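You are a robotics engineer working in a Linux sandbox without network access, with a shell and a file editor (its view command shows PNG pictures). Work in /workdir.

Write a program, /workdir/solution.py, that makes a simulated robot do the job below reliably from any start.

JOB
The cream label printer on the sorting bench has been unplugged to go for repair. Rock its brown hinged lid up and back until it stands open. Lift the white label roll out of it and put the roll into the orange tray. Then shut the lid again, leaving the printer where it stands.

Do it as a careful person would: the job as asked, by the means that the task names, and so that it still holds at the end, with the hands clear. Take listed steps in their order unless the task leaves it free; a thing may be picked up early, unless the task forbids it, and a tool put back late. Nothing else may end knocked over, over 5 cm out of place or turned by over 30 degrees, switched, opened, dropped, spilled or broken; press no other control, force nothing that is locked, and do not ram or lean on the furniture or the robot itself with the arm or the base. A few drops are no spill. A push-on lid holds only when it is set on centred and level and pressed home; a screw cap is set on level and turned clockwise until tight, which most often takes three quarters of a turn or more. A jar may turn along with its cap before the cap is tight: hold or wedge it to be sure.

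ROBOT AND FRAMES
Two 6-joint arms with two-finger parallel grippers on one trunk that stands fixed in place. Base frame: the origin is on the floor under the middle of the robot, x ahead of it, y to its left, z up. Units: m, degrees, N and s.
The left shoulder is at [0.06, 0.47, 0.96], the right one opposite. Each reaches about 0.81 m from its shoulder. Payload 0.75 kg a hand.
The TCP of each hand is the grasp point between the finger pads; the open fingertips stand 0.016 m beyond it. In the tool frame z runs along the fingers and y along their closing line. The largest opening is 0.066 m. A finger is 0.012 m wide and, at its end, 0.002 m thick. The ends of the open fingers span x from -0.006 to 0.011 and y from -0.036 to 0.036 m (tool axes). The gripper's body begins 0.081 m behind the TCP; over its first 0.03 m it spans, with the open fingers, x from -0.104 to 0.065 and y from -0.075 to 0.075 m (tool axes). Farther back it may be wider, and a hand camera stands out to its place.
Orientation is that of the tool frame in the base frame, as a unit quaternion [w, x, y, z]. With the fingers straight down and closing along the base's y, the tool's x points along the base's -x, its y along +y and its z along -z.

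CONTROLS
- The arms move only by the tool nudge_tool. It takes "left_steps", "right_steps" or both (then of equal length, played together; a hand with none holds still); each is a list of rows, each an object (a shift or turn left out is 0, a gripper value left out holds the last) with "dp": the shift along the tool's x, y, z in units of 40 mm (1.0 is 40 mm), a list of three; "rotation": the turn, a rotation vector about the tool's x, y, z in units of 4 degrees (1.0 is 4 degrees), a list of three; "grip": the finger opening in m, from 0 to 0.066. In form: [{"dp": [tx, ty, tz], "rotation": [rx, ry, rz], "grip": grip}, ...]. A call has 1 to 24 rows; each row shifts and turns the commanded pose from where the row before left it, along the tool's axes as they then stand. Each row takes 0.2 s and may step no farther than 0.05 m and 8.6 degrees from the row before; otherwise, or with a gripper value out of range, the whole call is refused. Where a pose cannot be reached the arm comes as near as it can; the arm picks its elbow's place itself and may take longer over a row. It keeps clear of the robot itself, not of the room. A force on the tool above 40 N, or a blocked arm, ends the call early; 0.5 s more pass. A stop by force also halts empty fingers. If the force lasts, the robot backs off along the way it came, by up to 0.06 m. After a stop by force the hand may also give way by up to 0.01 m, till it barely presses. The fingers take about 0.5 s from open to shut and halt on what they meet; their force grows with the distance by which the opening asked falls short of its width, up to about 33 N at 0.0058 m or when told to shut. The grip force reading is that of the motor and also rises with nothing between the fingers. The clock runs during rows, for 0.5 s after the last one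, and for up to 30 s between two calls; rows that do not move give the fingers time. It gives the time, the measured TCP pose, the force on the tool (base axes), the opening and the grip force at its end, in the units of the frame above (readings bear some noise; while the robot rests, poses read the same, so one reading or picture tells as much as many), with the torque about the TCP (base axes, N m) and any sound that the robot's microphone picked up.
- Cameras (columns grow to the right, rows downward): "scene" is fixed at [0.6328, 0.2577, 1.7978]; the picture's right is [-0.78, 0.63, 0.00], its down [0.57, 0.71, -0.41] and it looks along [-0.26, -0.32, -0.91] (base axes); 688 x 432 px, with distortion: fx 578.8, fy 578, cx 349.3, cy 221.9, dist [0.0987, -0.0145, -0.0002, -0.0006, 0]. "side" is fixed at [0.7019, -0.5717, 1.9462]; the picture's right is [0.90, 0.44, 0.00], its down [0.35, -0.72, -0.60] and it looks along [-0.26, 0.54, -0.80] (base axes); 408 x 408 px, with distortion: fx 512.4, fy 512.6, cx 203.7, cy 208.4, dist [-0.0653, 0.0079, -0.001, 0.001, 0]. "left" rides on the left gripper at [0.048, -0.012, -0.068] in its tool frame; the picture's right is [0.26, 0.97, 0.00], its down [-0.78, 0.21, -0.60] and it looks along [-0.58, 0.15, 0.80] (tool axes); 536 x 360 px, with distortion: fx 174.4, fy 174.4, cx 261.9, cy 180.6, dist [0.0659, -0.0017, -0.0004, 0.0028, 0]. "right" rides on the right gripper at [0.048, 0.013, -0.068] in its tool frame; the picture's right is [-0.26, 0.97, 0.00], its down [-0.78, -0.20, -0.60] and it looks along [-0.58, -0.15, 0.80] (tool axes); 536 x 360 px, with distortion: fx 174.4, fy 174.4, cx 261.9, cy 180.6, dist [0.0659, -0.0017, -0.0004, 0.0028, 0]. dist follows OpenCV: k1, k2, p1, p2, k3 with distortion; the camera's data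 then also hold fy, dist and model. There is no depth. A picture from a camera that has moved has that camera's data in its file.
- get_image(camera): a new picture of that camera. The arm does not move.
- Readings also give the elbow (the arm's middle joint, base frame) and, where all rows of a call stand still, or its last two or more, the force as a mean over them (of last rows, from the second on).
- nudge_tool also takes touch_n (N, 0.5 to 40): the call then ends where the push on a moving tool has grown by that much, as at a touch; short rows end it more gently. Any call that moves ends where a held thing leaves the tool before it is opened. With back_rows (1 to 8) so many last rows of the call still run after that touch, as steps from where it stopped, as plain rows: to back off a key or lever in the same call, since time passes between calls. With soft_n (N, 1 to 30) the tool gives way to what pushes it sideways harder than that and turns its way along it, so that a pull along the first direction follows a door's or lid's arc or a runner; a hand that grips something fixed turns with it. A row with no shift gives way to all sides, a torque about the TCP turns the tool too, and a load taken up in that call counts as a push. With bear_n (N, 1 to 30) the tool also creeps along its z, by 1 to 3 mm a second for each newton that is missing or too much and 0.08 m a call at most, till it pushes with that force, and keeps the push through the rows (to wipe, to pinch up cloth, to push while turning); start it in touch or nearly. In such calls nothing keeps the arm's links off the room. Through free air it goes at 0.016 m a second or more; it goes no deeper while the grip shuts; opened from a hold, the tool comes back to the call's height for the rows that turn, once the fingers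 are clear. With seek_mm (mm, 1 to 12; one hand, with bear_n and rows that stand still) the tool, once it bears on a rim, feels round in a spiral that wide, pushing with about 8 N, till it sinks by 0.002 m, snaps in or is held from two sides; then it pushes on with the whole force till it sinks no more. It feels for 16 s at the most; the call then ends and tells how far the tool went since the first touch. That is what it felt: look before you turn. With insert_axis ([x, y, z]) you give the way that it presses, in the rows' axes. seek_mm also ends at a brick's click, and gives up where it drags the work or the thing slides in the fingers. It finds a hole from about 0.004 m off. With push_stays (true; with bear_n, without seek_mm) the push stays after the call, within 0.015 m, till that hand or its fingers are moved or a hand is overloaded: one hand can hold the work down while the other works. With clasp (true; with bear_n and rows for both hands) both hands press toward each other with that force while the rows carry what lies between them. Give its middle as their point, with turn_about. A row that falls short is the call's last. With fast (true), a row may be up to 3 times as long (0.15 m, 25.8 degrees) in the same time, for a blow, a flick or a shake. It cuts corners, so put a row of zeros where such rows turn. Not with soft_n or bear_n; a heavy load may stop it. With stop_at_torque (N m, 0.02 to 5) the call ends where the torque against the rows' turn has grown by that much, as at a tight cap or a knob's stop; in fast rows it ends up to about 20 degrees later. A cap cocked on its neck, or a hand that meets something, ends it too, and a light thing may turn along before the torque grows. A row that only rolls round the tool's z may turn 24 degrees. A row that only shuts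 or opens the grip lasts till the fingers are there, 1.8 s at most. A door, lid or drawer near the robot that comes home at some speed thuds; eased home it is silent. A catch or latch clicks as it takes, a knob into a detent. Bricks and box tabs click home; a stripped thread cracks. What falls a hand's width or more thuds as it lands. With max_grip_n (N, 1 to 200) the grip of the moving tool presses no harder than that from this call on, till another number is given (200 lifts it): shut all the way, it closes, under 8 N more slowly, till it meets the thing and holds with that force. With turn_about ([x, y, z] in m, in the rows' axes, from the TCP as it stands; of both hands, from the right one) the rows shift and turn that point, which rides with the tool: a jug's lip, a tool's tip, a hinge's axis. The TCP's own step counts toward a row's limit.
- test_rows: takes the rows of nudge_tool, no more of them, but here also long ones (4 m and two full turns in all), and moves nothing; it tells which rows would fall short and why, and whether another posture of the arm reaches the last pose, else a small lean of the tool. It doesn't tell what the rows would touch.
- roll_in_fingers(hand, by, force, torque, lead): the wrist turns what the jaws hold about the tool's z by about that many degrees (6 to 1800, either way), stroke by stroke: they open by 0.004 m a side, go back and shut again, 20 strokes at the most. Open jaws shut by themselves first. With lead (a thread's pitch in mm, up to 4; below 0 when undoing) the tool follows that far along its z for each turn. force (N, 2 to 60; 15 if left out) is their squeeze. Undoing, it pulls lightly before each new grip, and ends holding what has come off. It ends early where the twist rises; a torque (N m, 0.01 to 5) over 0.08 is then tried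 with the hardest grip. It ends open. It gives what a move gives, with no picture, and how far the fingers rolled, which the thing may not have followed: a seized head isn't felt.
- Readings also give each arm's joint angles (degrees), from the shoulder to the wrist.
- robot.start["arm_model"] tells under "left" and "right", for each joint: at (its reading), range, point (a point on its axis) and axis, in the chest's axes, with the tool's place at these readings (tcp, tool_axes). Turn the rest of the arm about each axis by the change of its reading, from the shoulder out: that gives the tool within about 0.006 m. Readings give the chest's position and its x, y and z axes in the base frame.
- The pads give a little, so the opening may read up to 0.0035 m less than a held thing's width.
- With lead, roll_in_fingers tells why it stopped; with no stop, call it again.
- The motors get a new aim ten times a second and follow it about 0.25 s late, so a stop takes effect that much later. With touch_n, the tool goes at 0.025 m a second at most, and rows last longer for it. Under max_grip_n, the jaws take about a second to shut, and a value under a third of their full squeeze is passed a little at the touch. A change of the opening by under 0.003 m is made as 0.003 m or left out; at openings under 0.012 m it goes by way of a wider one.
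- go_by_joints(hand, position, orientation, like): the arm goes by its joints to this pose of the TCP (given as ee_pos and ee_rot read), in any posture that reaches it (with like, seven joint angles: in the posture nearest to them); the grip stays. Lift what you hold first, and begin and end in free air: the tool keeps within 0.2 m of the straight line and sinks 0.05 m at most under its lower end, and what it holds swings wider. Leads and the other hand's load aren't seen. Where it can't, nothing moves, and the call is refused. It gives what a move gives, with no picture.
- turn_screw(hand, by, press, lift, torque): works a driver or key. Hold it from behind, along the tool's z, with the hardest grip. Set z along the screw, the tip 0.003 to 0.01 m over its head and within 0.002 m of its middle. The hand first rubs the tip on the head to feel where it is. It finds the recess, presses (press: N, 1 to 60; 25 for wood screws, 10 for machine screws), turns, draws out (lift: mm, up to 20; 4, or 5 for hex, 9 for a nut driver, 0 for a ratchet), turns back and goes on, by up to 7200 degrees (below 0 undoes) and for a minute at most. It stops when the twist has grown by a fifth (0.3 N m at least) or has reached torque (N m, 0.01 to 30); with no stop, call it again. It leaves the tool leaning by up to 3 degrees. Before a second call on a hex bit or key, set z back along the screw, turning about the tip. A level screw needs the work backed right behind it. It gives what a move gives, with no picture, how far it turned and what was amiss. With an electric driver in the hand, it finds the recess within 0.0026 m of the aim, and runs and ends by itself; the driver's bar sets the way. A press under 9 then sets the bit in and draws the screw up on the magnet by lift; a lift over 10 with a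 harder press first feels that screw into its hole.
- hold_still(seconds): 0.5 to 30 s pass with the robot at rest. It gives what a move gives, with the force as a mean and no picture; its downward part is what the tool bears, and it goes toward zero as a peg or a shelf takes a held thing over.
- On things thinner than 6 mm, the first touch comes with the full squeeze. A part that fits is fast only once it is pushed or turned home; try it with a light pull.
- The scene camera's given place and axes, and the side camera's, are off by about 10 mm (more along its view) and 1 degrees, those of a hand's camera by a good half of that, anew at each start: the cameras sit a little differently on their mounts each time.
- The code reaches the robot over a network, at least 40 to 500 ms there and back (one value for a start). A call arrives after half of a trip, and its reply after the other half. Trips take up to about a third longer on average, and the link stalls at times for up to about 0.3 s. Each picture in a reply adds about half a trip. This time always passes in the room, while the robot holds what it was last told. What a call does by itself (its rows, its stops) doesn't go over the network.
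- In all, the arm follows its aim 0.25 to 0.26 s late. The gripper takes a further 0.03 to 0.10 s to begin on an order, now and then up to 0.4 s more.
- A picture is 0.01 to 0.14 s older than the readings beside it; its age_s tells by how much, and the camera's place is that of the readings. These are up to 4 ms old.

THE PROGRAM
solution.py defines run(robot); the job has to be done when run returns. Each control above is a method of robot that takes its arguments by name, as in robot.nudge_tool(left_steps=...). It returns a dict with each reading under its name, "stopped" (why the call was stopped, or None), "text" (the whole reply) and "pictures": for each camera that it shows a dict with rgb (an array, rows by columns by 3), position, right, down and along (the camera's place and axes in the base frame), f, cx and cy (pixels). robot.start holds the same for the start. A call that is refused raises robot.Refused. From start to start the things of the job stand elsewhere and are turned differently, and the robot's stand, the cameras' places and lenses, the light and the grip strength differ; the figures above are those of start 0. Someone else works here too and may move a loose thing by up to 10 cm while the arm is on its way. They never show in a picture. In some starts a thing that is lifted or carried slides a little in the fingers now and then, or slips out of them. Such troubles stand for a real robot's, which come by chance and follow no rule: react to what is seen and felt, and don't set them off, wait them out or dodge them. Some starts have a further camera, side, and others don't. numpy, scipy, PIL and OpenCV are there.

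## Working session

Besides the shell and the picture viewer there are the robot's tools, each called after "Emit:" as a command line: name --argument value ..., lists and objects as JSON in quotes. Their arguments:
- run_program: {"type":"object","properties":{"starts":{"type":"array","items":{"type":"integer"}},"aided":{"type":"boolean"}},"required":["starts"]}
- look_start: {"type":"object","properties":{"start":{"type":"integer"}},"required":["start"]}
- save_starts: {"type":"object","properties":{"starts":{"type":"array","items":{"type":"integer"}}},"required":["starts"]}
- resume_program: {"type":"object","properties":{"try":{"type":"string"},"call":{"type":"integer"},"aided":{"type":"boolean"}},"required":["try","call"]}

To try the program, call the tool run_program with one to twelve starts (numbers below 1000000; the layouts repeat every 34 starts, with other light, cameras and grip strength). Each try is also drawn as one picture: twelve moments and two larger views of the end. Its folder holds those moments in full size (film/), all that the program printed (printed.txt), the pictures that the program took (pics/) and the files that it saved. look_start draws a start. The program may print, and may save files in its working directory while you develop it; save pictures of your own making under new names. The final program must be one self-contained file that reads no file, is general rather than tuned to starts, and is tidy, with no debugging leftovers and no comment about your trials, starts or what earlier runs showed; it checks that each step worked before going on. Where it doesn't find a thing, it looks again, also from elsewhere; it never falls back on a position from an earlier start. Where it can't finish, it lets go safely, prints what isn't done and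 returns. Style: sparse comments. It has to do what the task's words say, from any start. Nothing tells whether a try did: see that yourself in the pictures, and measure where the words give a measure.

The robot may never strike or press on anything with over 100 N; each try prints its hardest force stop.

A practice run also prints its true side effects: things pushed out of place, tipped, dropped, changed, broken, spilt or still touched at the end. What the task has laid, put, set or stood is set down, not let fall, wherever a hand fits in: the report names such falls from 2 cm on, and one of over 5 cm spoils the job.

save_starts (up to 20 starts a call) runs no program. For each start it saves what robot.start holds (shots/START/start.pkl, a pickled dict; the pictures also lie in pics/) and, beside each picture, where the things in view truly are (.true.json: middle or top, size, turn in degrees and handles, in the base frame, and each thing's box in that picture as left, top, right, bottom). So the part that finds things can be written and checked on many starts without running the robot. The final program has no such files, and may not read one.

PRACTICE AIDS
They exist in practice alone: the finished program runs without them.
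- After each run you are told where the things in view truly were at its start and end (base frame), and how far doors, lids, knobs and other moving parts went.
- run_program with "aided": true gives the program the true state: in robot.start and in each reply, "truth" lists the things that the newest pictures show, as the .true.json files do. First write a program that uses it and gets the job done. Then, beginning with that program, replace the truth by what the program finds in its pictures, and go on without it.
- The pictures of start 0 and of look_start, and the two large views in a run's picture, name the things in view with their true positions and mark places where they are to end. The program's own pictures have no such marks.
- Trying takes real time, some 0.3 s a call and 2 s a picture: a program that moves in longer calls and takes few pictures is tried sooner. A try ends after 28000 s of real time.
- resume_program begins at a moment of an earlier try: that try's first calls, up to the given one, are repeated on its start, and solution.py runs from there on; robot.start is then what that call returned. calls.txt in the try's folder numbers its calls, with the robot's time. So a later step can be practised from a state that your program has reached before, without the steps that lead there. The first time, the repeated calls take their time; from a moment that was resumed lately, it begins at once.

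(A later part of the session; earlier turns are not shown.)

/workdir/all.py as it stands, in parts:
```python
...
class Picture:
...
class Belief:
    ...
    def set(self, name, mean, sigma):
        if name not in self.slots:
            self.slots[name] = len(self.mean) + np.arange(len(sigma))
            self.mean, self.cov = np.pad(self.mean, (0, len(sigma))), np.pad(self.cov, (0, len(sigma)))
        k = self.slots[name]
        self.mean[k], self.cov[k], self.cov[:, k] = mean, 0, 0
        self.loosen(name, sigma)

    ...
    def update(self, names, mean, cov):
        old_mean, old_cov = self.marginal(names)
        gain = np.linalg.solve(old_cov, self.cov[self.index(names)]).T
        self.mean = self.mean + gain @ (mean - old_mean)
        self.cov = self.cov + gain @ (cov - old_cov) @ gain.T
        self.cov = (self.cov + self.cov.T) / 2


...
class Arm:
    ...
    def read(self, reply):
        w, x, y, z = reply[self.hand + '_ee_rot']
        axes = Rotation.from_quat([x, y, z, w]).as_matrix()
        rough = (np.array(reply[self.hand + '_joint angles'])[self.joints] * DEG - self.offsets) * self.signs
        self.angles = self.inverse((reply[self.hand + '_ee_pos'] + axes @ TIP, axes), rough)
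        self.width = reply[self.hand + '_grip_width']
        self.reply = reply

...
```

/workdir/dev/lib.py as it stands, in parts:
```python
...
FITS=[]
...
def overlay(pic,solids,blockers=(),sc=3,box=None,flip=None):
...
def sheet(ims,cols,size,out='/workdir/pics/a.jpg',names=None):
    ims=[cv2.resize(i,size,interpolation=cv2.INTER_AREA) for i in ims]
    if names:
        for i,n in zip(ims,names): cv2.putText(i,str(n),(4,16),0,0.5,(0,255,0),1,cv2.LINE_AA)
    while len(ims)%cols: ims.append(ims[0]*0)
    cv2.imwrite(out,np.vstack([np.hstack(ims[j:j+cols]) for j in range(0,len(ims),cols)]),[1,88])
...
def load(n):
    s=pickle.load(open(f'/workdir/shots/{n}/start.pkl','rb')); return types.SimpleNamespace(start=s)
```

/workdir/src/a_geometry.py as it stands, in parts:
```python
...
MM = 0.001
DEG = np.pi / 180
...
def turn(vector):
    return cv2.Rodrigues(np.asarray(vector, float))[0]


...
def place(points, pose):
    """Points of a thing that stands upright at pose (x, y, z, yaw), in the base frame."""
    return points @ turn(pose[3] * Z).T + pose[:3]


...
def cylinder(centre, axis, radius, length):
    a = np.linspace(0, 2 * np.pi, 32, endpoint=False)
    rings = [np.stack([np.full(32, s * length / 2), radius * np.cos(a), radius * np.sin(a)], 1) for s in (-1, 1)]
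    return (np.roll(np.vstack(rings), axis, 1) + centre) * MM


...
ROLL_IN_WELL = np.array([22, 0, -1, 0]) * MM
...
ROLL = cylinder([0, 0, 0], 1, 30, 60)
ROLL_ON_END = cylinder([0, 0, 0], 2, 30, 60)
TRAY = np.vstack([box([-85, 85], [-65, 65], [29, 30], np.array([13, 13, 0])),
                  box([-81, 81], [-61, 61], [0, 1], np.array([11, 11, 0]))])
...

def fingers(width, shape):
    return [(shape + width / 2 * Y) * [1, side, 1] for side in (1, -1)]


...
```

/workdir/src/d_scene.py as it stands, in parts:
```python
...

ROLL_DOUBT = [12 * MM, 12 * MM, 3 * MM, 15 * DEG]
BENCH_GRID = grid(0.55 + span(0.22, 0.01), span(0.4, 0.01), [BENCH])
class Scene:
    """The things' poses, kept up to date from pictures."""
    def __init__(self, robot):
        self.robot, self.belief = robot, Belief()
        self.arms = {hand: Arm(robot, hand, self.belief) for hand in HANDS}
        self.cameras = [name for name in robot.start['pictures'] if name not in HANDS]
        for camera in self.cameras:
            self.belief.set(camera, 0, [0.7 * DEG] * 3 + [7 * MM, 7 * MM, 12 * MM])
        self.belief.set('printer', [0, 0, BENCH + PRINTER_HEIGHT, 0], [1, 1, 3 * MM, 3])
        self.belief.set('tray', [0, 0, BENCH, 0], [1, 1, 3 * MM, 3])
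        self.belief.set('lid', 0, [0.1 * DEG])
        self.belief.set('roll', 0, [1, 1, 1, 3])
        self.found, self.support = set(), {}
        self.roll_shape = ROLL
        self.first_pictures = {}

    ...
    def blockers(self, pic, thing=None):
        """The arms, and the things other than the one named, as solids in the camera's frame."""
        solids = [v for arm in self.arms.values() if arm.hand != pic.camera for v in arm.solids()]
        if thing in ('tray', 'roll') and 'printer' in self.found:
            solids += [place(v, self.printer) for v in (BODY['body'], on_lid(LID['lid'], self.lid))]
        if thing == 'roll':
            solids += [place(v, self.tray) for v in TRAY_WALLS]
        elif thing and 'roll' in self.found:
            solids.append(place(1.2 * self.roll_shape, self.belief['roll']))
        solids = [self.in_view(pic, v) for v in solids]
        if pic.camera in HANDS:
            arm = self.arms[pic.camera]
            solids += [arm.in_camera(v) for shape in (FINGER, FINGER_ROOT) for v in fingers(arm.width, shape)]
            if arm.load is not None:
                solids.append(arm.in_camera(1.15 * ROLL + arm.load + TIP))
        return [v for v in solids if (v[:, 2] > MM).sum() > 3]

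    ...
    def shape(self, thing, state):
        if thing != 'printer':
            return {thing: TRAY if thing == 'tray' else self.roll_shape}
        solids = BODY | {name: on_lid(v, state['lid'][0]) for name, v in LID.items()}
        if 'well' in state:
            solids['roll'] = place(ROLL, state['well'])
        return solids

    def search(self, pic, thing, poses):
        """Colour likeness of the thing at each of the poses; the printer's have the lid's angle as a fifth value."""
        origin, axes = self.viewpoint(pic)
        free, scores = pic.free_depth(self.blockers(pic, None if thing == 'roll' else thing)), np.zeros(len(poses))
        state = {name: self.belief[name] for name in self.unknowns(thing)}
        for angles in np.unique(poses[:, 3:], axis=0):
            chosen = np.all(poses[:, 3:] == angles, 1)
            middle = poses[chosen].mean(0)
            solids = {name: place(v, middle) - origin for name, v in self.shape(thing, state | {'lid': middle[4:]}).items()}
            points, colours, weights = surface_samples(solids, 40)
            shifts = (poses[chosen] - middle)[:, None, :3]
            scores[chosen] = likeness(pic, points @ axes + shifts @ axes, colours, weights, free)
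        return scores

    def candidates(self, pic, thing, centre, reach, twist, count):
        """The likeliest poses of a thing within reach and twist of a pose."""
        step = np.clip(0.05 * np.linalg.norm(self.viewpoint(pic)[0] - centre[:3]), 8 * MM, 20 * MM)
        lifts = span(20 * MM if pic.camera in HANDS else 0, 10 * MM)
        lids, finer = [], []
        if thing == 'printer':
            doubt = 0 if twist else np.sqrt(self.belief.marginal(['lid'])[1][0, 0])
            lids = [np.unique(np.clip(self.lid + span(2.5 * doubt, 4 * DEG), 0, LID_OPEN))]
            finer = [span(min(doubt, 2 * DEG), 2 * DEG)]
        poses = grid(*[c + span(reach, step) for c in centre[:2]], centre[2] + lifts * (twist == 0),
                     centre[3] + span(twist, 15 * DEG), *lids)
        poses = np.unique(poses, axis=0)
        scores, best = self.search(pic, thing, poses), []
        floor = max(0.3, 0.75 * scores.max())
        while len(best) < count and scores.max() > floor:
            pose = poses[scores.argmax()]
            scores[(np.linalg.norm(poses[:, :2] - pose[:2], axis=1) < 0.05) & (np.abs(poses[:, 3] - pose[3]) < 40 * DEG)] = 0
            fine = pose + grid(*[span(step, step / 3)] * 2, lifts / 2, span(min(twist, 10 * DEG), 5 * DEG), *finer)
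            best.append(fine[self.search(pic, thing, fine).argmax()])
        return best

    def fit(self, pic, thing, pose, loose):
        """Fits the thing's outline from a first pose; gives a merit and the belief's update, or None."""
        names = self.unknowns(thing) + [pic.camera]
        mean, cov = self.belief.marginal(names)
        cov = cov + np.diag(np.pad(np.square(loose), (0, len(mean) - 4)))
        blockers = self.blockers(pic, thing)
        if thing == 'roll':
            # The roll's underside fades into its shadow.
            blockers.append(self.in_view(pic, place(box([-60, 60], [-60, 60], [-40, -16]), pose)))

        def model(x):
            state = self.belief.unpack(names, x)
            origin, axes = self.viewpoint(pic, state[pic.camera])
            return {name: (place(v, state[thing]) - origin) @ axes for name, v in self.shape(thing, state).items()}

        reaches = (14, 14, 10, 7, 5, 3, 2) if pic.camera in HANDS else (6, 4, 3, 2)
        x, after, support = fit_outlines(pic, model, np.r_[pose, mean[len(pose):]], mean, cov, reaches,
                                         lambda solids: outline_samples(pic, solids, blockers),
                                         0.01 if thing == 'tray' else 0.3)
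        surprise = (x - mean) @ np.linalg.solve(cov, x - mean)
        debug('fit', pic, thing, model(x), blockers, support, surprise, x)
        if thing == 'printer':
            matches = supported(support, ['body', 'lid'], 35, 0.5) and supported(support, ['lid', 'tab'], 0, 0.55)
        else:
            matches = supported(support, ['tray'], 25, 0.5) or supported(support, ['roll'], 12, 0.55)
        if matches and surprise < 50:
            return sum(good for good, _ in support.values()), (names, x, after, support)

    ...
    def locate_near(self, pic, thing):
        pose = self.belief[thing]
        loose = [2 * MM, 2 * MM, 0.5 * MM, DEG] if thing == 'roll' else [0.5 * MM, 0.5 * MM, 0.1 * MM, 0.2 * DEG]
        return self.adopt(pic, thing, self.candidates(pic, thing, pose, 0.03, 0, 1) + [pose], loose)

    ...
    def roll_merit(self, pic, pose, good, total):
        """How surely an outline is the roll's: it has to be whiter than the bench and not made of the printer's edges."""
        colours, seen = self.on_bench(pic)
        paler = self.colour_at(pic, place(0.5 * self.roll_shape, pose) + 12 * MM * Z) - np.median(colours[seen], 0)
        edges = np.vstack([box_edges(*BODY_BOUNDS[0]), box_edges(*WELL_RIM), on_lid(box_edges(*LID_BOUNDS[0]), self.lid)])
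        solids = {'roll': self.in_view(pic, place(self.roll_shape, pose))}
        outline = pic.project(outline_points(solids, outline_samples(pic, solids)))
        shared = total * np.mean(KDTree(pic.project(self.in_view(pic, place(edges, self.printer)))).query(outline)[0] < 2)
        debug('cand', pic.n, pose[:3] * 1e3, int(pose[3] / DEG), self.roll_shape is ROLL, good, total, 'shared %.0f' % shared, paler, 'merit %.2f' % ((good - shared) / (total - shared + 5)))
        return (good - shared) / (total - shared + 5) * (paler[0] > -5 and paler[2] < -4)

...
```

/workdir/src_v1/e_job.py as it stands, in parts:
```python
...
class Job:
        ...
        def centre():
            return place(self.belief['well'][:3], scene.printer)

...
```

```bash
cd /workdir && ls runs | tail -20; ls runs/018_start128 runs/018_start128/film; cat dev/raw.py; cat dev/show.py; cat dev/showthing.py
```

```text
015_start1029
015_start1030
015_start1031
015_start1033
015_start1034
016_start1021
016_start1031
016_start7
017_start103
017_start107
017_start110
017_start118
017_start123
017_start128
018_start123
018_start128
018_start140
018_start145
018_start155
018_start166
runs/018_start128:
calls.txt
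film
film.png
log.pkl
pics
printed.txt
say.txt
solution.py
states.pkl

runs/018_start128/film:
00_0s.png
01_23s.png
02_42s.png
03_65s.png
04_77s.png
05_101s.png
06_116s.png
07_135s.png
08_153s.png
09_185s.png
10_216s.png
11_256s.png
exec(open('/workdir/dev/lib.py').read())
ims=[];names=[]
for a in sys.argv[2:]:
    d,ns=a.split(':'); d=sorted(glob.glob('/workdir/runs/'+d))[-1]
    LOG,PICS=pickle.load(open(d+'/log.pkl','rb'))
    for n in map(int,ns.split(',')):
        pic=Picture(*PICS[n]); ims.append(overlay(pic,{},(),2)); names.append(f'{os.path.basename(d)} {n}')
cols=int(sys.argv[1]); w=min(1500//cols,1072); sheet(ims,cols,(w,w*360//536),names=names)
exec(open('/workdir/dev/lib.py').read())
d=sorted(glob.glob('/workdir/runs/'+sys.argv[1]))[-1]
LOG,PICS=pickle.load(open(d+'/log.pkl','rb')); ims=[];names=[]
sel=[int(a) for a in sys.argv[2].split(',')]; cols=int(sys.argv[3]) if len(sys.argv)>3 else 3
for n in sel:
    pic=Picture(*PICS[n]); fits=[f for f in LOG if f['n']==n]
    if fits:
        f=max(fits,key=lambda f:sum(g for g,_ in f['support'].values())); ims.append(overlay(pic,f['solids'],f['blockers'],2,[0,0,*pic.size]))
    else: ims.append(overlay(pic,{},(),2))
    names.append(n)
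w=min(1500//cols,1072); sheet(ims,cols,(w,w*360//536),names=names)
exec(open('/workdir/dev/lib.py').read())
ims=[];names=[]
thing=sys.argv[1]
for a in sys.argv[3:]:
    d,ns=a.split(':'); d=sorted(glob.glob('/workdir/runs/'+d))[-1]
    LOG,PICS=pickle.load(open(d+'/log.pkl','rb'))
    for n in map(int,ns.split(',')):
        pic=Picture(*PICS[n]); fits=[f for f in LOG if f['n']==n and f['thing']==thing]
        f=fits[-1]
        ims.append(overlay(pic,f['solids'],f['blockers'],4)); names.append(f'{os.path.basename(d)[4:]} {n} {f["support"].get(thing)}')
cols=int(sys.argv[2]); w=min(1500//cols,500); sheet(ims,cols,(w,w),names=names)
```

```bash
cd /workdir && sed -n 38,110p runs/018_start128/say.txt | cut -c1-230; cat dev/lib.py
```

```text
  loca 19 left printer  [549.   24.6 950.7  -0.2] lid 94.6 [25.8 -0.2 -1.1 -0.5] b96/109 l67/75 t16/17 r67/72 s0 [23.3  1.5 11.7]  T:94.3 [545.  20. 951.] tray [508. 275.] roll [570.  20. 950.]
36 nudge l 3 t59.1 [562.8  32.3 968.7] F [-7.8  9.9  0.6] w59.4 g32  
  loca 20 scene tray  [514.  280.5 859.8 -86.3]   t88/96 s0   T:94.4 [546.  20. 951.] tray [508. 275.] roll [570.  20. 950.]
  loca 21 side tray  [514.  280.7 859.8 -86.3]   t84/97 s0   T:94.4 [546.  20. 951.] tray [508. 275.] roll [570.  20. 950.]
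# tray [512.8 299.8 893.8] [ 7.3 32. ]
# carry [105.8 105.8 105.8 105.8 105.8 105.8  87.8  63.8  45.8  45.8  45.8  45.8  45.8  45.8] 23.83893322959111 5.573394347869289 0.022265835840716952
39 nudge l 7 t64.1 [ 561.1   31.6 1004.9] F [ 5.  -4.7 -7.2] w59.4 g33  
40 nudge l 1 t64.9 [ 561.    31.6 1009.3] F [ 3.1 -3.8 -7.1] w59.4 g33  
# INJECT 2 of 26
41 nudge l 2 t66.0 [ 558.7   52.6 1014.1] F [ 20.1 -26.1   3. ] w59.4 g33  
42 nudge l 3 t67.2 [ 553.6   74.1 1018.4] F [ 18.1 -21.6   3.1] w66.1 g0  
43 nudge l 3 t68.8 [ 554.1   75.1 1018.6] F [ 16.  -19.3   1.1] w0.0 g26  
# setback the roll is not in the fingers
44 nudge l 7 t70.9 [ 498.1   74.1 1077.6] F [ 0.   2.2 -8.3] w0.0 g26  
45 nudge l 3 t72.5 [ 497.3   74.4 1079.6] F [  6.1 -10.5  -0.9] w66.1 g0  
46 go_by l 0 t73.7 [ 394.9   69.9 1085.2] F [  9.7 -17.    7. ] w66.1 g0  
  loca 22 left printer  [549.1  24.6 950.7  -0.2] lid 94.6 [22.  -0.1 -1.   0.1] b103/111 l51/55 t22/22 r5/24 s0 [-145.2   37.9  126.8]  T:94.6 [546.  20. 951.] tray [508. 275.] roll [565.  21. 962.]
49 go_by l 0 t76.8 [ 293.8  463.4 1195.7] F [10.9 -0.6  8.9] w66.1 g0  
  loca 24 scene printer  [549.4  24.5 950.9  -0.4] lid 94.6  b90/90 l64/77 t16/26 s1   T:94.6 [546.  20. 951.] tray [508. 275.] roll [565.  21. 962.]
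  loca 24 scene tray  [513.2 279.8 859.6 -86.2]   t89/96 s0   T:94.6 [546.  20. 951.] tray [508. 275.] roll [565.  21. 962.]
# cand 24 [508.   61.7 980.9] -89 True 24 38 shared 26 [ 15.3  -4.8 -16.7] merit -0.11
# cand 24 [508.8  62.2 980.9] 89 True 24 38 shared 26 [ 15.3  -4.8 -16.7] merit -0.11
# cand 24 [588.8  62.5 980.7] 89 True 24 39 shared 25 [ 11.2  -4.3 -14.5] merit -0.06
# cand 24 [565.1  30.9 951. ] 12 True 23 35 shared 7 [ 15.3  -4.2 -18.5] merit 0.49
# cand 24 [588.  -27.8 980.9] -89 True 22 39 shared 25 [ 15.1  -4.5 -15.5] merit -0.14
# cand 24 [505.7  56.7 980.8] -5 True 24 38 shared 21 [ 15.7  -4.8 -16.2] merit 0.14
# cand 24 [696.8  67.8 889.7] -58 True 13 26 shared 5 [-12.2   3.4  -0.6] merit 0.31
# cand 24 [566.9  33.2 951. ] 0 False 18 23 shared 7 [ 15.6  -4.3 -18.9] merit 0.53
  loca 25 side printer  [549.1  24.2 950.9  -0.4] lid 94.6  b78/79 l53/66 t20/20 s0   T:94.6 [546.  20. 951.] tray [508. 275.] roll [565.  21. 962.]
  loca 25 side tray  [513.1 279.9 859.5 -86.2]   t77/97 s0   T:94.6 [546.  20. 951.] tray [508. 275.] roll [565.  21. 962.]
# cand 25 [505.6  76.3 980.8] 0 True 17 34 shared 23 [ 17.9  -5.1 -13.5] merit -0.35
52 go_by l 0 t80.7 [ 515.1   74.1 1126.8] F [-21.2  19.  -13.3] w66.1 g0  
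# cand 26 [586.4  19.5 950.8] -74 True 22 33 shared 6 [ 21.9  -4.9 -12.9] merit 0.49
# cand 26 [481.4  17.1 981.1] 88 True 31 56 shared 6 [ 24.7  -6.5 -11.6] merit 0.45
54 go_by l 0 t83.3 [ 413.3  159.8 1075.8] F [15.5 -9.   6.3] w66.1 g0  
56 go_by l 0 t85.5 [ 293.6  464.2 1194.8] F [ 0.7 -0.3 -9.1] w66.1 g0  
57 go_by r 0 t87.6 [ 358.8 -106.2 1062.3] F [ -7.1 -14.1  -4.4] w66.1 g0  
59 go_by r 0 t90.0 [ 300.8 -469.8 1189.9] F [ 2.1  2.2 -7.8] w66.1 g0  
60 go_by l 0 t91.7 [ 392.1  351.4 1074.3] F [1.  1.4 6.8] w66.1 g0  
# cand 29 [480.6 310.1 893.8] 1 True 23 50 shared 0 [-1.2 17.3 17.1] merit 0.42
62 go_by l 0 t94.0 [ 292.9  464.6 1194.5] F [-0.7 -1.7 -9.8] w66.1 g0  
63 go_by r 0 t95.8 [ 361.2 -284.2 1064.7] F [0.1 0.2 7.3] w66.1 g0  
# cand 30 [ 431.9 -309.5  889.4] 56 True 42 64 shared 0 [21.3 -6.  -9.8] merit 0.61
# cand 30 [ 421.6 -300.8  889.4] -1 False 28 51 shared 0 [18.7 -5.8 -8.7] merit 0.50
  loca 30 right roll  [ 431.4 -308.1  889.2   55.9]   r44/65 s0 [-17.4  62.6 163.1]  T:94.6 [546.  20. 951.] tray [508. 275.] roll [565.  21. 962.]
# pick right 0 50 True
65 go_by r 0 t99.1 [ 381.8 -380.  1006.9] F [13.6 -0.1  2.3] w66.1 g0  
  lost 31 right roll  [ 431.4 -308.1  889.2   55.9]   r8/77 s0 [-81.   -0.6 102.8]  T:94.6 [546.  20. 951.] tray [508. 275.] roll [565.  21. 962.]
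# setback lost sight of the roll
67 go_by r 0 t101.4 [ 303.2 -466.2 1186.7] F [ -8.7  -1.8 -12.6] w66.1 g0  
68 go_by l 0 t103.4 [ 393.9   71.4 1080.7] F [-9.1 14.7 -6. ] w66.1 g0  
  loca 32 left printer  [549.2  24.2 950.9  -0.4] lid 94.6 [21.8 -0.  -1.   0. ] b101/108 l45/54 t20/22 r4/24 s0 [-146.5   38.6  122.2]  T:94.6 [546.  20. 951.] tray [508. 275.] roll [565.  21. 962.]
71 go_by l 0 t106.6 [ 294.1  464.4 1194.8] F [ 9.4 -0.5  9.3] w66.1 g0  
  loca 34 scene printer  [549.1  24.1 951.   -0.4] lid 94.6  b89/89 l64/77 t16/26 s0   T:94.6 [546.  20. 951.] tray [508. 275.] roll [565.  21. 962.]
  loca 34 scene tray  [512.9 279.4 859.4 -86.2]   t89/96 s0   T:94.6 [546.  20. 951.] tray [508. 275.] roll [565.  21. 962.]
# cand 34 [563.9  29.9 951.1] -14 True 16 35 shared 7 [ 18.   -4.5 -19.3] merit 0.26
# cand 34 [587.8  61.  981. ] 89 True 24 39 shared 24 [ 11.5  -3.9 -14.3] merit 0.02
# cand 34 [508.6  61.8 981.1] 89 True 24 38 shared 26 [ 15.6  -4.8 -16.5] merit -0.11
# cand 34 [587.5 -28.2 981. ] 89 True 22 40 shared 25 [ 15.5  -4.8 -15.7] merit -0.14
# cand 34 [566.7  32.9 951.1] 0 False 17 23 shared 7 [ 16.   -4.6 -18.7] merit 0.48
  loca 35 side printer  [549.   24.  951.   -0.4] lid 94.6  b79/79 l50/66 t20/20 s0   T:94.6 [546.  20. 951.] tray [508. 275.] roll [565.  21. 962.]
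  loca 35 side tray  [512.9 279.5 859.4 -86.2]   t77/97 s0   T:94.6 [546.  20. 951.] tray [508. 275.] roll [565.  21. 962.]
# cand 35 [505.5  76.7 980.8] 0 True 17 34 shared 22 [ 18.1  -5.1 -13.5] merit -0.28
74 go_by l 0 t110.4 [ 499.8   67.6 1126.8] F [-20.1  17.6 -13.5] w66.1 g0  
# cand 36 [584.3   8.5 951.2] -25 True 13 29 shared 7 [ 22.1  -4.9 -13.2] merit 0.23
# cand 36 [582.8  14.9 950.9] -74 True 24 31 shared 9 [ 21.1  -4.8 -13. ] merit 0.56
# cand 36 [575.1  18.3 951. ] 82 True 17 34 shared 9 [ 21.1  -4.7 -13.2] merit 0.27
  loca 36 left roll  [581.5  16.5 950.8 -73. ]   r28/66 s1 [-64.  -57.8 164.4]  T:94.6 [546.  20. 951.] tray [508. 275.] roll [565.  21. 962.]
# setback the roll lies where no hand can take it
76 go_by l 0 t112.7 [ 395.8   70.6 1083.6] F [ 10.6 -17.9   7. ] w66.1 g0  
  loca 37 left printer  [549.   24.  951.   -0.5] lid 94.6 [22.1 -0.1 -1.   0.1] b103/111 l51/55 t18/22 r4/24 s0 [-144.8   37.9  125.3]  T:94.6 [546.  20. 951.] tray [508. 275.] roll [565.  21. 962.]
79 go_by l 0 t115.9 [ 294.2  465.5 1194.3] F [10.4 -0.6 10.2] w66.1 g0  
  loca 39 scene printer  [548.9  24.  951.1  -0.5] lid 94.6  b89/89 l64/77 t16/26 s0   T:94.6 [546.  20. 951.] tray [508. 275.] roll [565.  21. 962.]
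import pickle,types,json,glob,time,sys,os
SRC=sorted(glob.glob('/workdir/src/[a-z]_*.py'))
exec(compile(''.join(open(f).read() for f in SRC),'all.py','exec'))
open('/workdir/all.py','w').write(''.join(open(f).read() for f in SRC))
np.set_printoptions(precision=1,suppress=True,linewidth=200)
_pi=Picture.__init__
def _init(self,camera,data): _pi(self,camera,data); self.rgb=data['rgb']
Picture.__init__=_init
FITS=[]
def debug(kind,*a):
    if kind=='fit': FITS.append(a)
def overlay(pic,solids,blockers=(),sc=3,box=None,flip=None):
    im=cv2.resize(np.ascontiguousarray(pic.rgb[...,::-1]),None,fx=sc,fy=sc,interpolation=cv2.INTER_CUBIC)
    sm=outline_samples(pic,solids,blockers,3.0)
    if sm:
        uv=pic.project(outline_points(solids,sm))
        for u in (uv+0.5)*sc-0.5: cv2.circle(im,(int(u[0]*16),int(u[1]*16)),int(6*sc),(255,0,255),-1,cv2.LINE_AA,4)
        if box is None:
            c=(uv.min(0)+uv.max(0))/2; r=(uv.max(0)-uv.min(0)).max()/2+8; box=[c[0]-r,c[1]-r,c[0]+r,c[1]+r]
    if box is None: box=[0,0,*pic.size]
    b=(np.array(box)*sc).astype(int)
    im=cv2.warpAffine(im,np.float32([[1,0,-b[0]],[0,1,-b[1]]]),(b[2]-b[0],b[3]-b[1]))
    return im[::-1,::-1].copy() if (pic.camera in HANDS if flip is None else flip) else im
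def sheet(ims,cols,size,out='/workdir/pics/a.jpg',names=None):
    ims=[cv2.resize(i,size,interpolation=cv2.INTER_AREA) for i in ims]
    if names:
        for i,n in zip(ims,names): cv2.putText(i,str(n),(4,16),0,0.5,(0,255,0),1,cv2.LINE_AA)
    while len(ims)%cols: ims.append(ims[0]*0)
    cv2.imwrite(out,np.vstack([np.hstack(ims[j:j+cols]) for j in range(0,len(ims),cols)]),[1,88])
def truth(n):
    T={}
    for f in glob.glob(f'/workdir/shots/{n}/pics/*.true.json'):
        for t in json.load(open(f))['things']: T[t['name']]=t
    p=np.r_[np.array(T['printer lid']['pivot'])-[.072,0,.003],0]; t=T['lost property tray']
    return p,np.r_[t['centre'][:2],0.86,t['yaw']*DEG]
def load(n):
    s=pickle.load(open(f'/workdir/shots/{n}/start.pkl','rb')); return types.SimpleNamespace(start=s)
```

View /workdir/runs/018_start128/film.png

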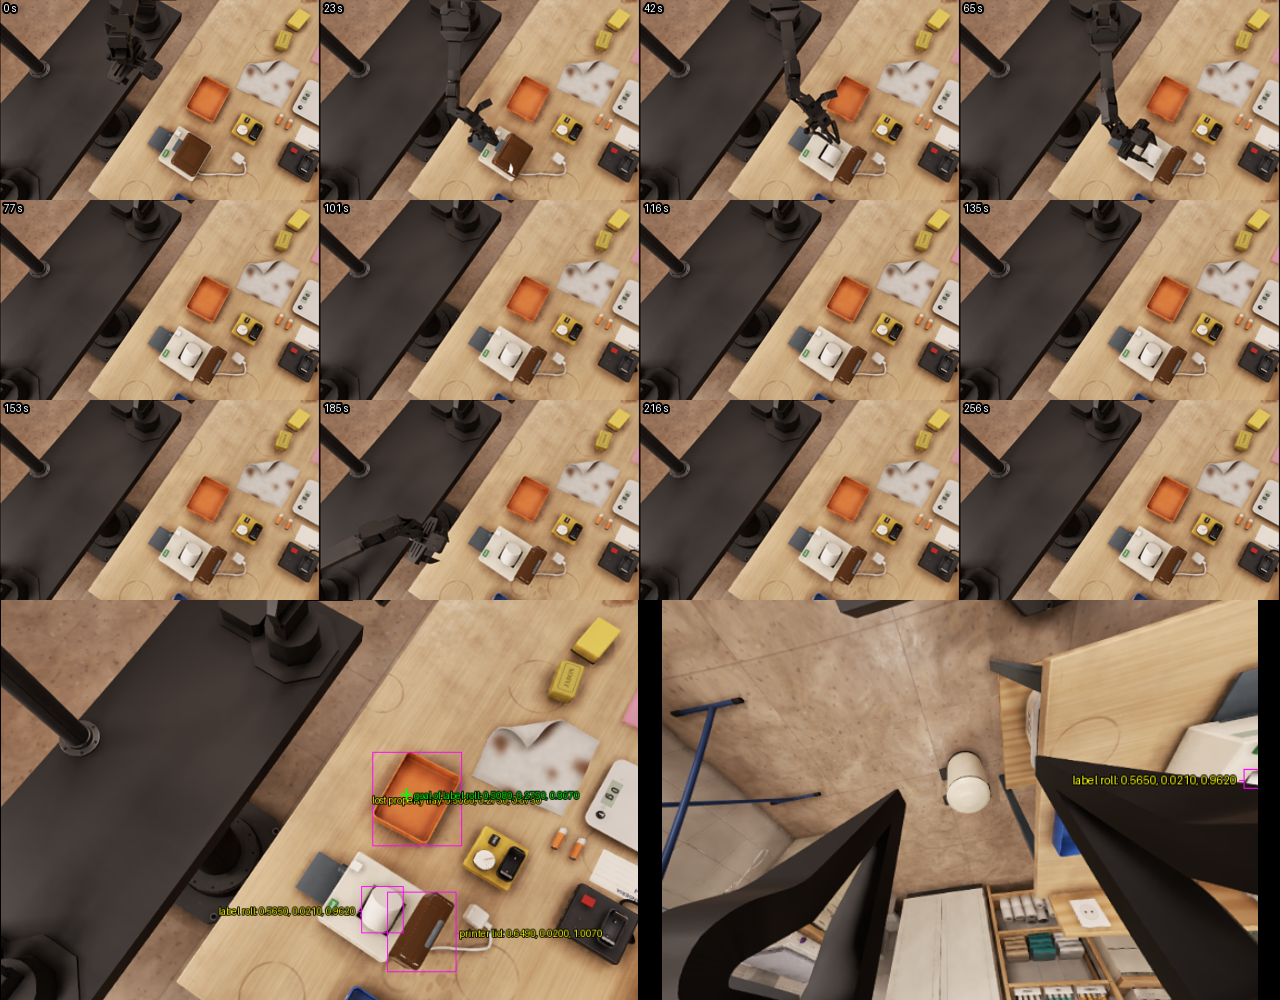

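```bash
cd /workdir && python dev/raw.py 2 018_start128:22,26,36,30 && grep -n "truth\|label roll" -r runs/018_start128/printed.txt | head
```

```text
(no output)
```

View /workdir/pics/a.jpg

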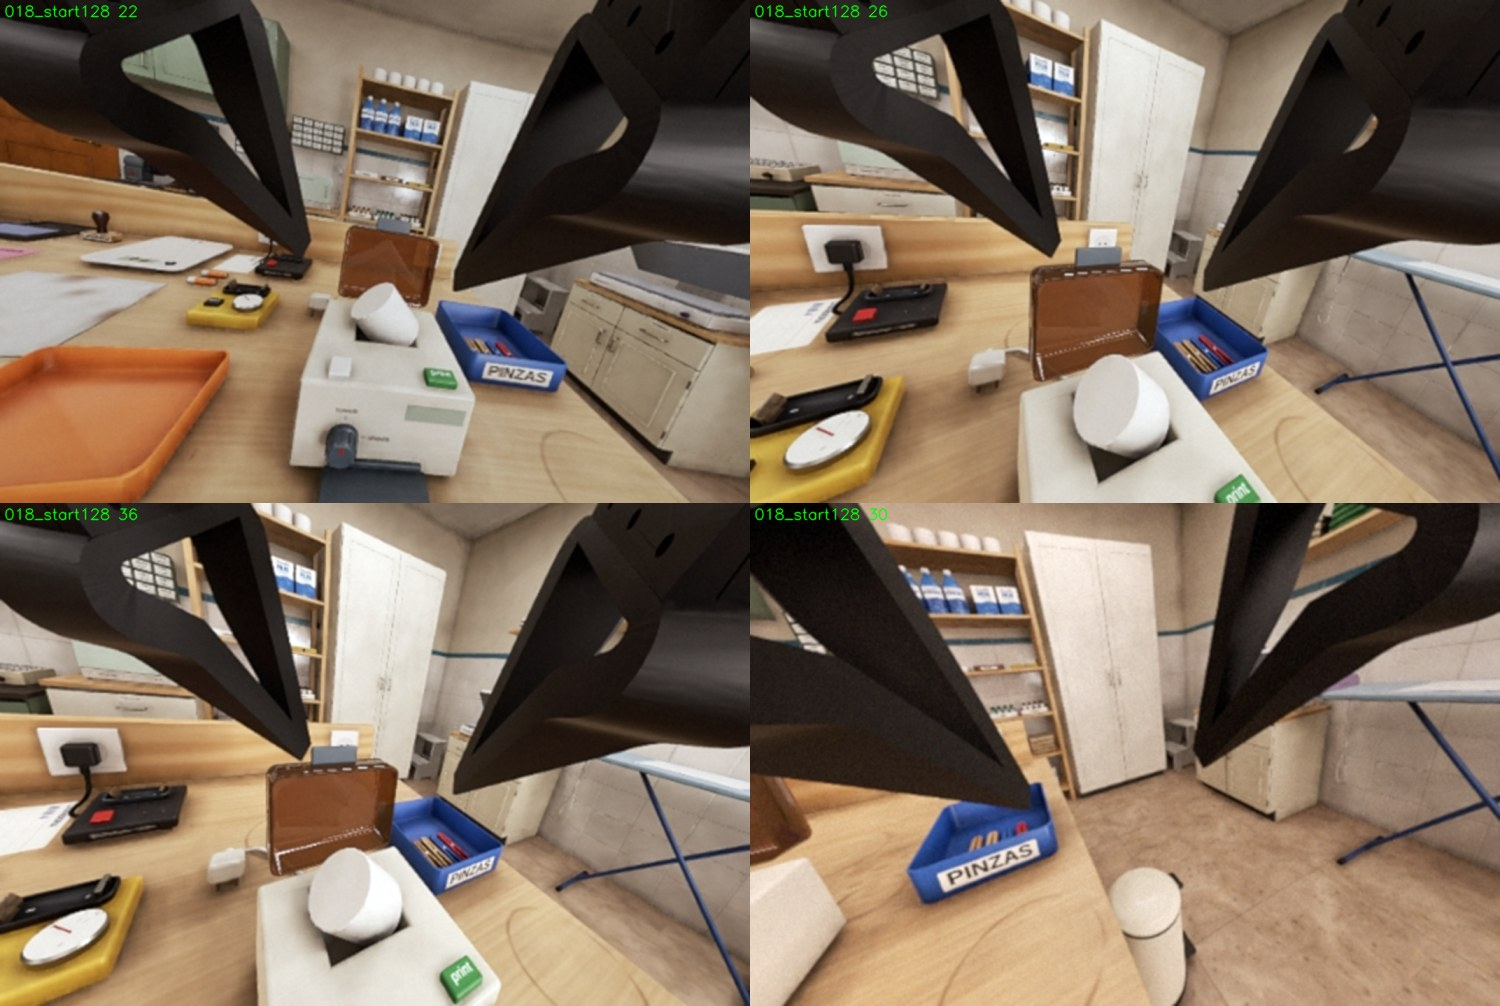

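```bash
cd /workdir && grep -v "^# cand" runs/018_start123/say.txt | sed -n 58,150p | cut -c1-200 | sed 's/  */ /g' | sed 's/T:93.6 \[ 595. -130. 951.\] tray \[478. 80.\]//'
```

```text
 loca 25 side printer [ 598.1 -130.7 950.5 -0.3] lid 93.7 b93/93 l68/82 t27/27 s1  roll [573. 27. 890.]
 loca 25 side tray [480.6 77.8 859.8 50.1] t73/91 s0  roll [573. 27. 890.]
52 go_by l 0 t72.9 [ 530.6 64.7 1059.3] F [-19.2 16.5 -8.8] w66.0 g0 
 loca 26 left roll [571.4 21. 889.9 -3.3] r42/53 s0 [-36.6 38.9 154.3]  roll [573. 27. 890.]
# pick left -30 50 False
54 go_by l 0 t75.0 [502.6 65.1 991.2] F [ 16.1 -15.9 1.5] w66.0 g0 
 loca 27 left roll [574.4 29.2 889.9 -3. ] r51/57 s2 [-66.7 26.3 87.3]  roll [573. 27. 890.]
56 nudge l 4 t76.5 [524.8 64.7 963. ] F [-14.9 13.1 -1.4] w66.0 g0 
 loca 28 left roll [575.3 31.5 889.8 -3.6] r58/62 s1 [-46.5 24.2 58.3]  roll [573. 27. 890.]
58 nudge l 3 t77.9 [542.6 55.5 941.7] F [-16. 12.5 -0.1] w66.0 g0 
 loca 29 left roll [575.3 32.8 889.7 -2.7] r68/69 s0 [-28.7 15.4 36.5]  roll [573. 27. 890.]
60 nudge l 2 t79.0 [553. 48.5 927.6] F [-15.9 14.9 -0.7] w66.0 g0 
61 nudge l 1 t79.8 [553.6 49.5 927.6] F [-17.1 15.8 -1.9] w66.0 g0 
 loca 30 left roll [575.3 33.2 889.6 -3.8] r66/75 s0 [-18.1 9.6 22.5]  roll [573. 27. 890.]
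63 nudge l 6 t81.7 [576. 38.7 901.8] F [-20.2 16.2 -1.4] w66.0 g0 
 loca 31 left roll [576.3 33.1 889.6 -5.5] r80/97 s1 [ 4.8 -0.6 -0.4]  roll [573. 27. 890.]
65 nudge l 3 t83.3 [576.4 38.8 901.8] F [-11.1 8.8 2.5] w58.0 g33 
 lost 32 scene tray [480.6 77.8 859.8 50.1] t3/3 s0  roll [575. 29. 890.]
 loca 33 side tray [480.6 77.7 859.8 50.1] t31/36 s0  roll [575. 29. 890.]
# tray [480.6 77.7 893.8] [-28. 50.]
# carry [45.8 45.8 45.8 45.8 45.8 45.8] 41.63245321122937 4.57922550897894 0.04293747198742448
68 nudge l 6 t86.0 [575.5 38.2 937.7] F [-1.7 1. -9.6] w57.6 g32 
69 nudge l 2 t86.9 [575.9 38. 944.7] F [ 18.1 -15.8 -2.1] w57.6 g33 
70 nudge l 10 t89.5 [514.5 65.3 950.9] F [ 0.2 1.5 -0.2] w0.0 g26 stopped in row 7 (left hand): the held thing left the tool; the commanded pose is now the measured one left joints allow a turn abou
# setback the roll is not in the fingers
71 nudge l 7 t91.5 [ 475.3 84.8 1037.4] F [ 10.7 -11.7 -1.1] w0.0 g26 
72 go_by l 0 t93.7 [ 301. 459.8 1191.8] F [10.6 -1.7 8.7] w0.0 g26 
73 go_by r 0 t95.7 [ 443.9 -169.4 1087. ] F [2.1 1.6 8.3] w65.6 g0 
 loca 34 right printer [ 598.1 -130.6 950.4 -0.3] lid 93.7 [18.2 0.1 -1.7 -0. ] b98/110 l47/56 t19/22 r13/24 s1 [-144.4 -39.7 121. ]  roll [582. 10
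76 go_by r 0 t98.5 [ 300.3 -471.6 1189.7] F [ 1.3 1.8 -9.6] w65.6 g0 
 loca 36 scene printer [ 598. -130.7 950.4 -0.3] lid 93.7 b92/92 l56/80 t18/26 s0  roll [582. 10. 890.]
 loca 36 scene tray [480.3 77.8 859.8 50.1] t67/101 s0  roll [582. 10. 890.]
 loca 37 side printer [ 598. -130.4 950.5 -0.3] lid 93.7 b93/93 l68/82 t27/27 s0  roll [582. 10. 890.]
 loca 37 side tray [480.3 77.9 859.7 50.2] t72/91 s0  roll [582. 10. 890.]
79 nudge l 3 t102.6 [ 298.9 461. 1191.7] F [6.2 1.2 4.4] w65.6 g0 
80 go_by l 0 t104.4 [ 536.3 48.1 1060. ] F [-22.6 18.8 -8.6] w65.6 g0 
 loca 38 left roll [586.5 16.3 890.8 50.2] r64/70 s1 [ -4.4 52.8 152.6]  roll [582. 10. 890.]
# pick left -90 50 False
82 go_by l 0 t106.5 [524. 68.3 994.2] F [ 18.3 -15.8 1.2] w65.6 g0 
 loca 39 left roll [585.5 16.8 890.9 50.7] r51/71 s0 [ 0.2 73. 86.9]  roll [582. 10. 890.]
84 nudge l 3 t107.8 [539.3 56.5 968. ] F [-15.2 14.5 -1.9] w65.6 g0 
 loca 40 left roll [585.8 16.3 890.9 50.7] r60/78 s0 [ 0.5 53.3 60.8]  roll [582. 10. 890.]
86 nudge l 3 t109.2 [554.8 43.1 945.1] F [-17.3 13.4 -0.7] w65.6 g0 
 loca 41 left roll [587.4 15. 891.1 50.8] r76/91 s0 [-0.7 34.4 37.8]  roll [582. 10. 890.]
88 nudge l 2 t110.3 [565.6 34.1 928.7] F [-20.2 16.2 -2.8] w65.6 g0 
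 loca 42 left roll [587.6 15.1 891.1 50.8] r104/106 s0 [-1. 20.6 21.2]  roll [582. 10. 890.]
90 nudge l 5 t112.1 [585.1 21.7 902.7] F [-23.6 19.6 -2.7] w65.6 g0 
 loca 43 left roll [586.7 16. 890.9 50.7] r127/139 s0 [ 1.7 -2.6 -4.5]  roll [582. 10. 890.]
92 nudge l 3 t113.7 [585.7 21.8 902.5] F [-2. 1.5 4.3] w57.2 g33 
 lost 44 scene tray [480.3 77.9 859.7 50.2] t7/9 s0  roll [584. 12. 889.]
 loca 45 side tray [480.3 77.8 859.7 50.2] t34/36 s0  roll [584. 12. 889.]
# tray [480.3 77.8 893.7] [-28. 50.]
# carry [45.7 45.7 45.7 45.7 45.7 45.7 45.7] 35.68230393061263 6.0498043988179955 0.024529665796876543
95 nudge l 6 t117.0 [586.3 21.5 943.6] F [ 14.9 -13.1 4.5] w0.0 g26 stopped in row 6 (left hand): the held thing left the tool; the commanded pose is now the measured one left joints allow a turn a
# setback the roll is not in the fingers
96 nudge l 7 t119.0 [ 556.8 48.6 1029. ] F [ 22.7 -17.7 3.2] w0.0 g26 
97 go_by l 0 t121.0 [ 301.4 459.5 1191.7] F [10.8 -0.7 11.2] w0.0 g25 
98 go_by r 0 t123.0 [ 444. -169. 1087.9] F [2.3 1.3 8.7] w65.6 g0 
 loca 46 right printer [ 598. -130.4 950.5 -0.3] lid 93.7 [18.1 0.3 -1.7 -0. ] b97/112 l49/56 t18/22 r14/25 s1 [-144.1 -39.2 122.2]  roll [585. 14
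101 go_by r 0 t125.8 [ 300.6 -472.3 1189.6] F [ 1.5 1.6 -11. ] w65.6 g0 
 loca 48 scene printer [ 597.8 -130.4 950.5 -0.3] lid 93.7 b92/92 l61/80 t18/26 s0  roll [585. 14. 889.]
 loca 48 scene tray [480.1 77.9 859.7 50.2] t68/101 s0  roll [585. 14. 889.]
 loca 49 side printer [ 597.8 -130.3 950.5 -0.3] lid 93.7 b93/93 l67/82 t27/27 s0  roll [585. 14. 889.]
 loca 49 side tray [480.1 77.9 859.7 50.2] t72/91 s0  roll [585. 14. 889.]
104 nudge l 3 t130.2 [ 299.3 460. 1191.1] F [ 5.2 -0.1 3.3] w66.0 g0 
105 go_by l 0 t132.0 [ 538.5 48.6 1057.9] F [-21.8 19.5 -9.4] w66.0 g0 
 loca 50 left roll [588.7 20.3 890.3 50.7] r65/71 s1 [ -6.2 49.8 150.2]  roll [585. 14. 889.]
# pick left -90 50 False
107 go_by l 0 t134.3 [525.5 70.1 990.2] F [ 18.4 -16.3 1.4] w66.0 g0 
 loca 51 left roll [588.7 20.1 890.3 51.2] r53/69 s0 [-1. 72.7 83.6]  roll [585. 14. 889.]
109 nudge l 3 t135.6 [542.5 58.5 963.4] F [-15.9 13.8 -2. ] w66.0 g0 
 loca 52 left roll [588.8 20.3 890.4 51.2] r61/77 s0 [-0.1 51.8 57.1]  roll [585. 14. 889.]
111 nudge l 3 t137.0 [557.6 44.9 943.2] F [-19.1 15. -2.8] w66.0 g0 
 loca 53 left roll [589.9 19.1 890.4 51.3] r75/92 s0 [-2. 33. 37.]  roll [585. 14. 889.]
113 nudge l 2 t138.2 [567.3 37.1 926.5] F [-19.7 16.7 -3.1] w66.0 g0 
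114 nudge l 1 t139.0 [569.1 36.7 927.5] F [-7.8 5.7 -3.3] w66.0 g0 
 loca 54 left roll [590.2 19.2 890.4 51.3] r104/109 s0 [-1.3 19.5 21.8]  roll [585. 14. 889.]
116 nudge l 5 t140.8 [587.1 26.3 900.4] F [-22. 17.5 -1. ] w66.0 g0 
 loca 55 left roll [589.6 19.6 890.2 51.1] r107/129 s0 [ 1.7 -1.4 -5.5]  roll [585. 14. 889.]
118 nudge l 3 t142.4 [588.3 27. 900.6] F [-16.2 12.2 0.4] w57.2 g33 
 lost 56 scene tray [480.1 77.9 859.7 50.2] t5/9 s0  roll [587. 16. 889.]
 loca 57 side tray [480.1 77.9 859.7 50.2] t34/37 s0  roll [587. 16. 889.]
# tray [480.1 77.9 893.7] [-28. 50.]
# carry [45.7 45.7 45.7 45.7 45.7 45.7 45.7] 35.96861947180619 5.984468026231407 0.02548192168023533
121 nudge l 6 t145.1 [588.6 26.8 935.1] F [-1. 2. -9.8] w57.2 g33 
122 nudge l 2 t146.0 [588.2 25.8 940.7] F [ 28.8 -23.9 -0.5] w57.2 g33 
123 nudge l 12 t149.1 [475. 82.9 946.8] F [ 14.9 -15. -2.2] w57.2 g33 
 loca 58 left tray [480.5 78.4 859.4 50.3] t99/111 s0 [-6.1 -2.3 75.8]  roll [476. 72. 938.]
125 nudge l 2 t150.3 [478.7 87.4 940.4] F [ 2.3 -2.7 5. ] w57.2 g33 
 loca 59 left tray [480.5 78.4 859.4 50.3] t98/115 s0 [ 0.1 -2.5 69.2]  roll [480. 77. 932.]
127 nudge l 7 t152.5 [479.6 89.7 910. ] F [ 1.4 -0.9 4.3] w57.2 g33 
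128 nudge l 5 t154.2 [479.5 90.1 901.6] F [-0.3 0.2 4.8] w57.2 g33 
129 nudge l 1 t154.9 [479.7 89.8 901.7] F [ 1.7 -0.9 2.9] w57.2 g33 
```

```bash
cd /workdir && rm -rf src_v2 && cp -r src src_v2 && python - <<'E'
import re
def sub(f, a, b, n=1):
    s = open(f).read()
    assert s.count(a) >= 1, (f, a)
    if n == 1: assert s.count(a) == 1, (f, a, s.count(a))
    open(f, 'w').write(s.replace(a, b))
A, D = 'src/a_geometry.py', 'src/d_scene.py'
sub(A, "ROLL_ON_END = cylinder([0, 0, 0], 2, 30, 60)\n", "")
sub(A, '''def fingers(width, shape):''', '''def roll_axes(pose):
    """The roll's axis is its y; its pose has that axis's tilt as a fifth value."""
    return turn(pose[3] * Z) @ turn(pose[4] * X)


def roll_at(pose, scale=1.0):
    return scale * ROLL @ roll_axes(pose).T + pose[:3]


def fingers(width, shape):''')
sub(D, "ROLL_DOUBT = [12 * MM, 12 * MM, 3 * MM, 15 * DEG]", "ROLL_DOUBT = [12 * MM, 12 * MM, 3 * MM, 15 * DEG, 0.5 * DEG]\nASKEW_DOUBT = [8 * MM, 8 * MM, 8 * MM, 20 * DEG, 20 * DEG]")
sub(D, "self.belief.set('roll', 0, [1, 1, 1, 3])", "self.belief.set('roll', 0, ROLL_DOUBT)")
sub(D, "        self.roll_shape = ROLL\n", "")
sub(D, "solids.append(place(1.2 * self.roll_shape, self.belief['roll']))", "solids.append(roll_at(self.belief['roll'], 1.2))")
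sub(D, "return {thing: TRAY if thing == 'tray' else self.roll_shape}", "return {thing: TRAY if thing == 'tray' else ROLL @ turn(state['roll'][4] * X).T}")
sub(D, "state | {'lid': middle[4:]}", "state | {thing: middle, 'lid': middle[4:]}")
sub(D, "        lids, finer = [], []\n", "        lids, finer = [[tilt] for tilt in centre[4:]], [[0] for _ in centre[4:]]\n")
sub(D, "(0, len(mean) - 4)", "(0, len(mean) - len(loose))")
sub(D, "loose = [2 * MM, 2 * MM, 0.5 * MM, DEG] if", "loose = [2 * MM, 2 * MM, 0.5 * MM, DEG, 0.3 * DEG] if")
sub(D, "place(0.5 * self.roll_shape, pose)", "roll_at(pose, 0.5)")
sub(D, "place(self.roll_shape, pose)", "roll_at(pose)")
sub(D, "int(pose[3] / DEG), self.roll_shape is ROLL,", "pose[3:] / DEG,")
E
cat > dev/t_askew.py <<'E'
exec(open('/workdir/dev/lib.py').read())
def restore(d, st, PICS):
    start = int(d.split('start')[-1])
    S = Scene(load(start % 34))
    vars(S.belief).update(st['belief']); S.found = set(st['found'])
    if len(S.belief.slots['roll']) == 4: del S.belief.slots['roll']; S.belief.set('roll', 0, ROLL_DOUBT)
    for h, m in S.arms.items(): vars(m).update(st['arms'][h])
    S.first_pictures = {c: Picture(*PICS[n]) for c, n in st['first'].items()}
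    return S, Picture(*PICS[st['n']])
if __name__ == '__main__':
    d = sorted(glob.glob('/workdir/runs/' + sys.argv[1]))[-1]
    LOG, PICS = pickle.load(open(d + '/log.pkl', 'rb')); ST = pickle.load(open(d + '/states.pkl', 'rb'))
    ims, names = [], []
    for st in ST:
        if st['n'] not in map(int, sys.argv[2].split(',')): continue
        S, pic = restore(d, st, PICS); pic.n = st['n']
        S.found.discard('roll')
        t0 = time.time(); out = []
        for tilt, n in ((0, 6), (28, 12), (58, 8), (90, 1)):
            for yaw in np.arange(n) * (360 if tilt else 180) / n:
                pose = np.r_[place(ROLL_IN_WELL[:3] + 10 * MM * Z, S.printer), yaw * DEG, tilt * DEG]
                S.belief.set('roll', pose, ASKEW_DOUBT)
                fit = S.fit(pic, 'roll', pose, np.zeros(5))
                if fit:
                    x, sup = fit[1][1], fit[1][3]
                    ax = roll_axes(x)[:, 1]; ax *= np.sign(ax[2])
                    out.append((S.roll_merit(pic, x[:5], *sup['roll']), sup['roll'], x[:3] * 1e3, ax * 100, FITS[-1]))
        out.sort(key=lambda o: -o[0])
        print(st['n'], pic.camera, '%.1fs' % (time.time() - t0), st['truth']['centre'])
        for o in out[:5]: print('   %.2f' % o[0], *o[1:4])
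        for o in out[:2]: ims.append(overlay(pic, o[4][2], o[4][3], 5)); names.append(st['n'])
    sheet(ims, 4, (370, 370), names=names)
E
python dev/t_askew.py 018_start128 24,25,26,34,36,41,46
```

```text
24 scene 0.8s [0.565, 0.021, 0.962]
   0.82 (41, 41) [569.   25.8 959.6] [-4.6 77.4 63.2]
   0.81 (38, 38) [569.1  25.8 960.2] [  1.  -68.9  72.5]
   0.76 (28, 28) [569.2  24.9 959.8] [-4.3 60.1 79.8]
   0.73 (36, 38) [568.9  27.2 960.2] [  3.4 -98.6  16.2]
   0.71 (24, 25) [568.4  28.2 960.5] [-1.6 19.2 98.1]
25 side 0.8s [0.565, 0.021, 0.962]
   0.69 (29, 30) [569.   23.6 959.4] [-4.7 66.9 74.2]
   0.67 (28, 29) [568.8  24.  959.7] [-4.2 65.4 75.5]
   0.38 (16, 20) [568.9  27.7 957.3] [ 0.1 18.4 98.3]
   0.32 (16, 21) [575.8  27.8 957.6] [-48.2   1.5  87.6]
   0.27 (15, 22) [570.3  28.3 957.2] [-34.9 -40.   84.7]
26 left 1.4s [0.565, 0.021, 0.962]
   0.79 (50, 54) [569.6  24.9 961.5] [-8.  65.  75.6]
   0.79 (50, 54) [569.4  25.4 961.4] [-7.9 64.4 76.1]
   0.63 (41, 53) [570.7  23.7 960. ] [ 6.7 68.9 72.2]
   0.54 (36, 53) [572.1  24.2 960.8] [-90.1  13.5  41.2]
   0.52 (37, 56) [572.1  24.4 960.4] [-90.3  11.2  41.4]
34 scene 0.8s [0.565, 0.021, 0.962]
   0.81 (38, 38) [568.7  25.5 960.3] [  0.5 -69.   72.4]
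   0.81 (41, 41) [568.6  25.5 959.7] [-4.3 77.6 62.9]
   0.77 (25, 25) [568.   27.9 960.6] [-1.5 19.5 98.1]
   0.75 (27, 27) [568.8  24.6 959.9] [-4.3 59.2 80.5]
   0.71 (38, 40) [569.   25.  959.3] [  4.3 -89.8  43.8]
36 left 1.3s [0.565, 0.021, 0.962]
   0.83 (49, 51) [568.7  24.3 961.5] [-8.6 64.9 75.6]
   0.69 (41, 49) [571.7  22.1 958.6] [12.6 70.1 70.2]
   0.59 (37, 51) [570.4  24.1 961. ] [-93.2   6.7  35.6]
   0.55 (26, 37) [570.9  23.7 958.9] [-99.4  -5.4   9.1]
   0.51 (27, 37) [571.1  22.9 959.5] [93.5 35.3  1.3]
41 left 1.3s [0.565, 0.021, 0.962]
   0.83 (50, 52) [568.8  23.8 962.3] [-8.5 64.9 75.6]
   0.66 (42, 51) [571.7  21.6 959.3] [10.7 69.4 71.2]
   0.58 (36, 50) [571.   23.1 961.2] [-93.9   5.4  34.1]
   0.55 (27, 38) [571.   23.3 959.6] [-99.5  -8.1   6.5]
   0.54 (29, 39) [570.9  22.6 960.4] [-95.  -31.1   2.3]
46 left 1.3s [0.565, 0.021, 0.962]
   0.83 (49, 51) [568.5  23.7 961.8] [-7.3 65.1 75.6]
   0.64 (41, 51) [570.8  21.8 959.4] [ 7.4 69.6 71.4]
   0.60 (37, 50) [570.7  23.1 960.9] [-93.6   5.6  34.8]
   0.46 (23, 37) [570.7  23.3 959.2] [-99.5  -5.5   8.9]
   0.45 (25, 37) [570.9  22.3 959.8] [94.  34.1  0.3]
```

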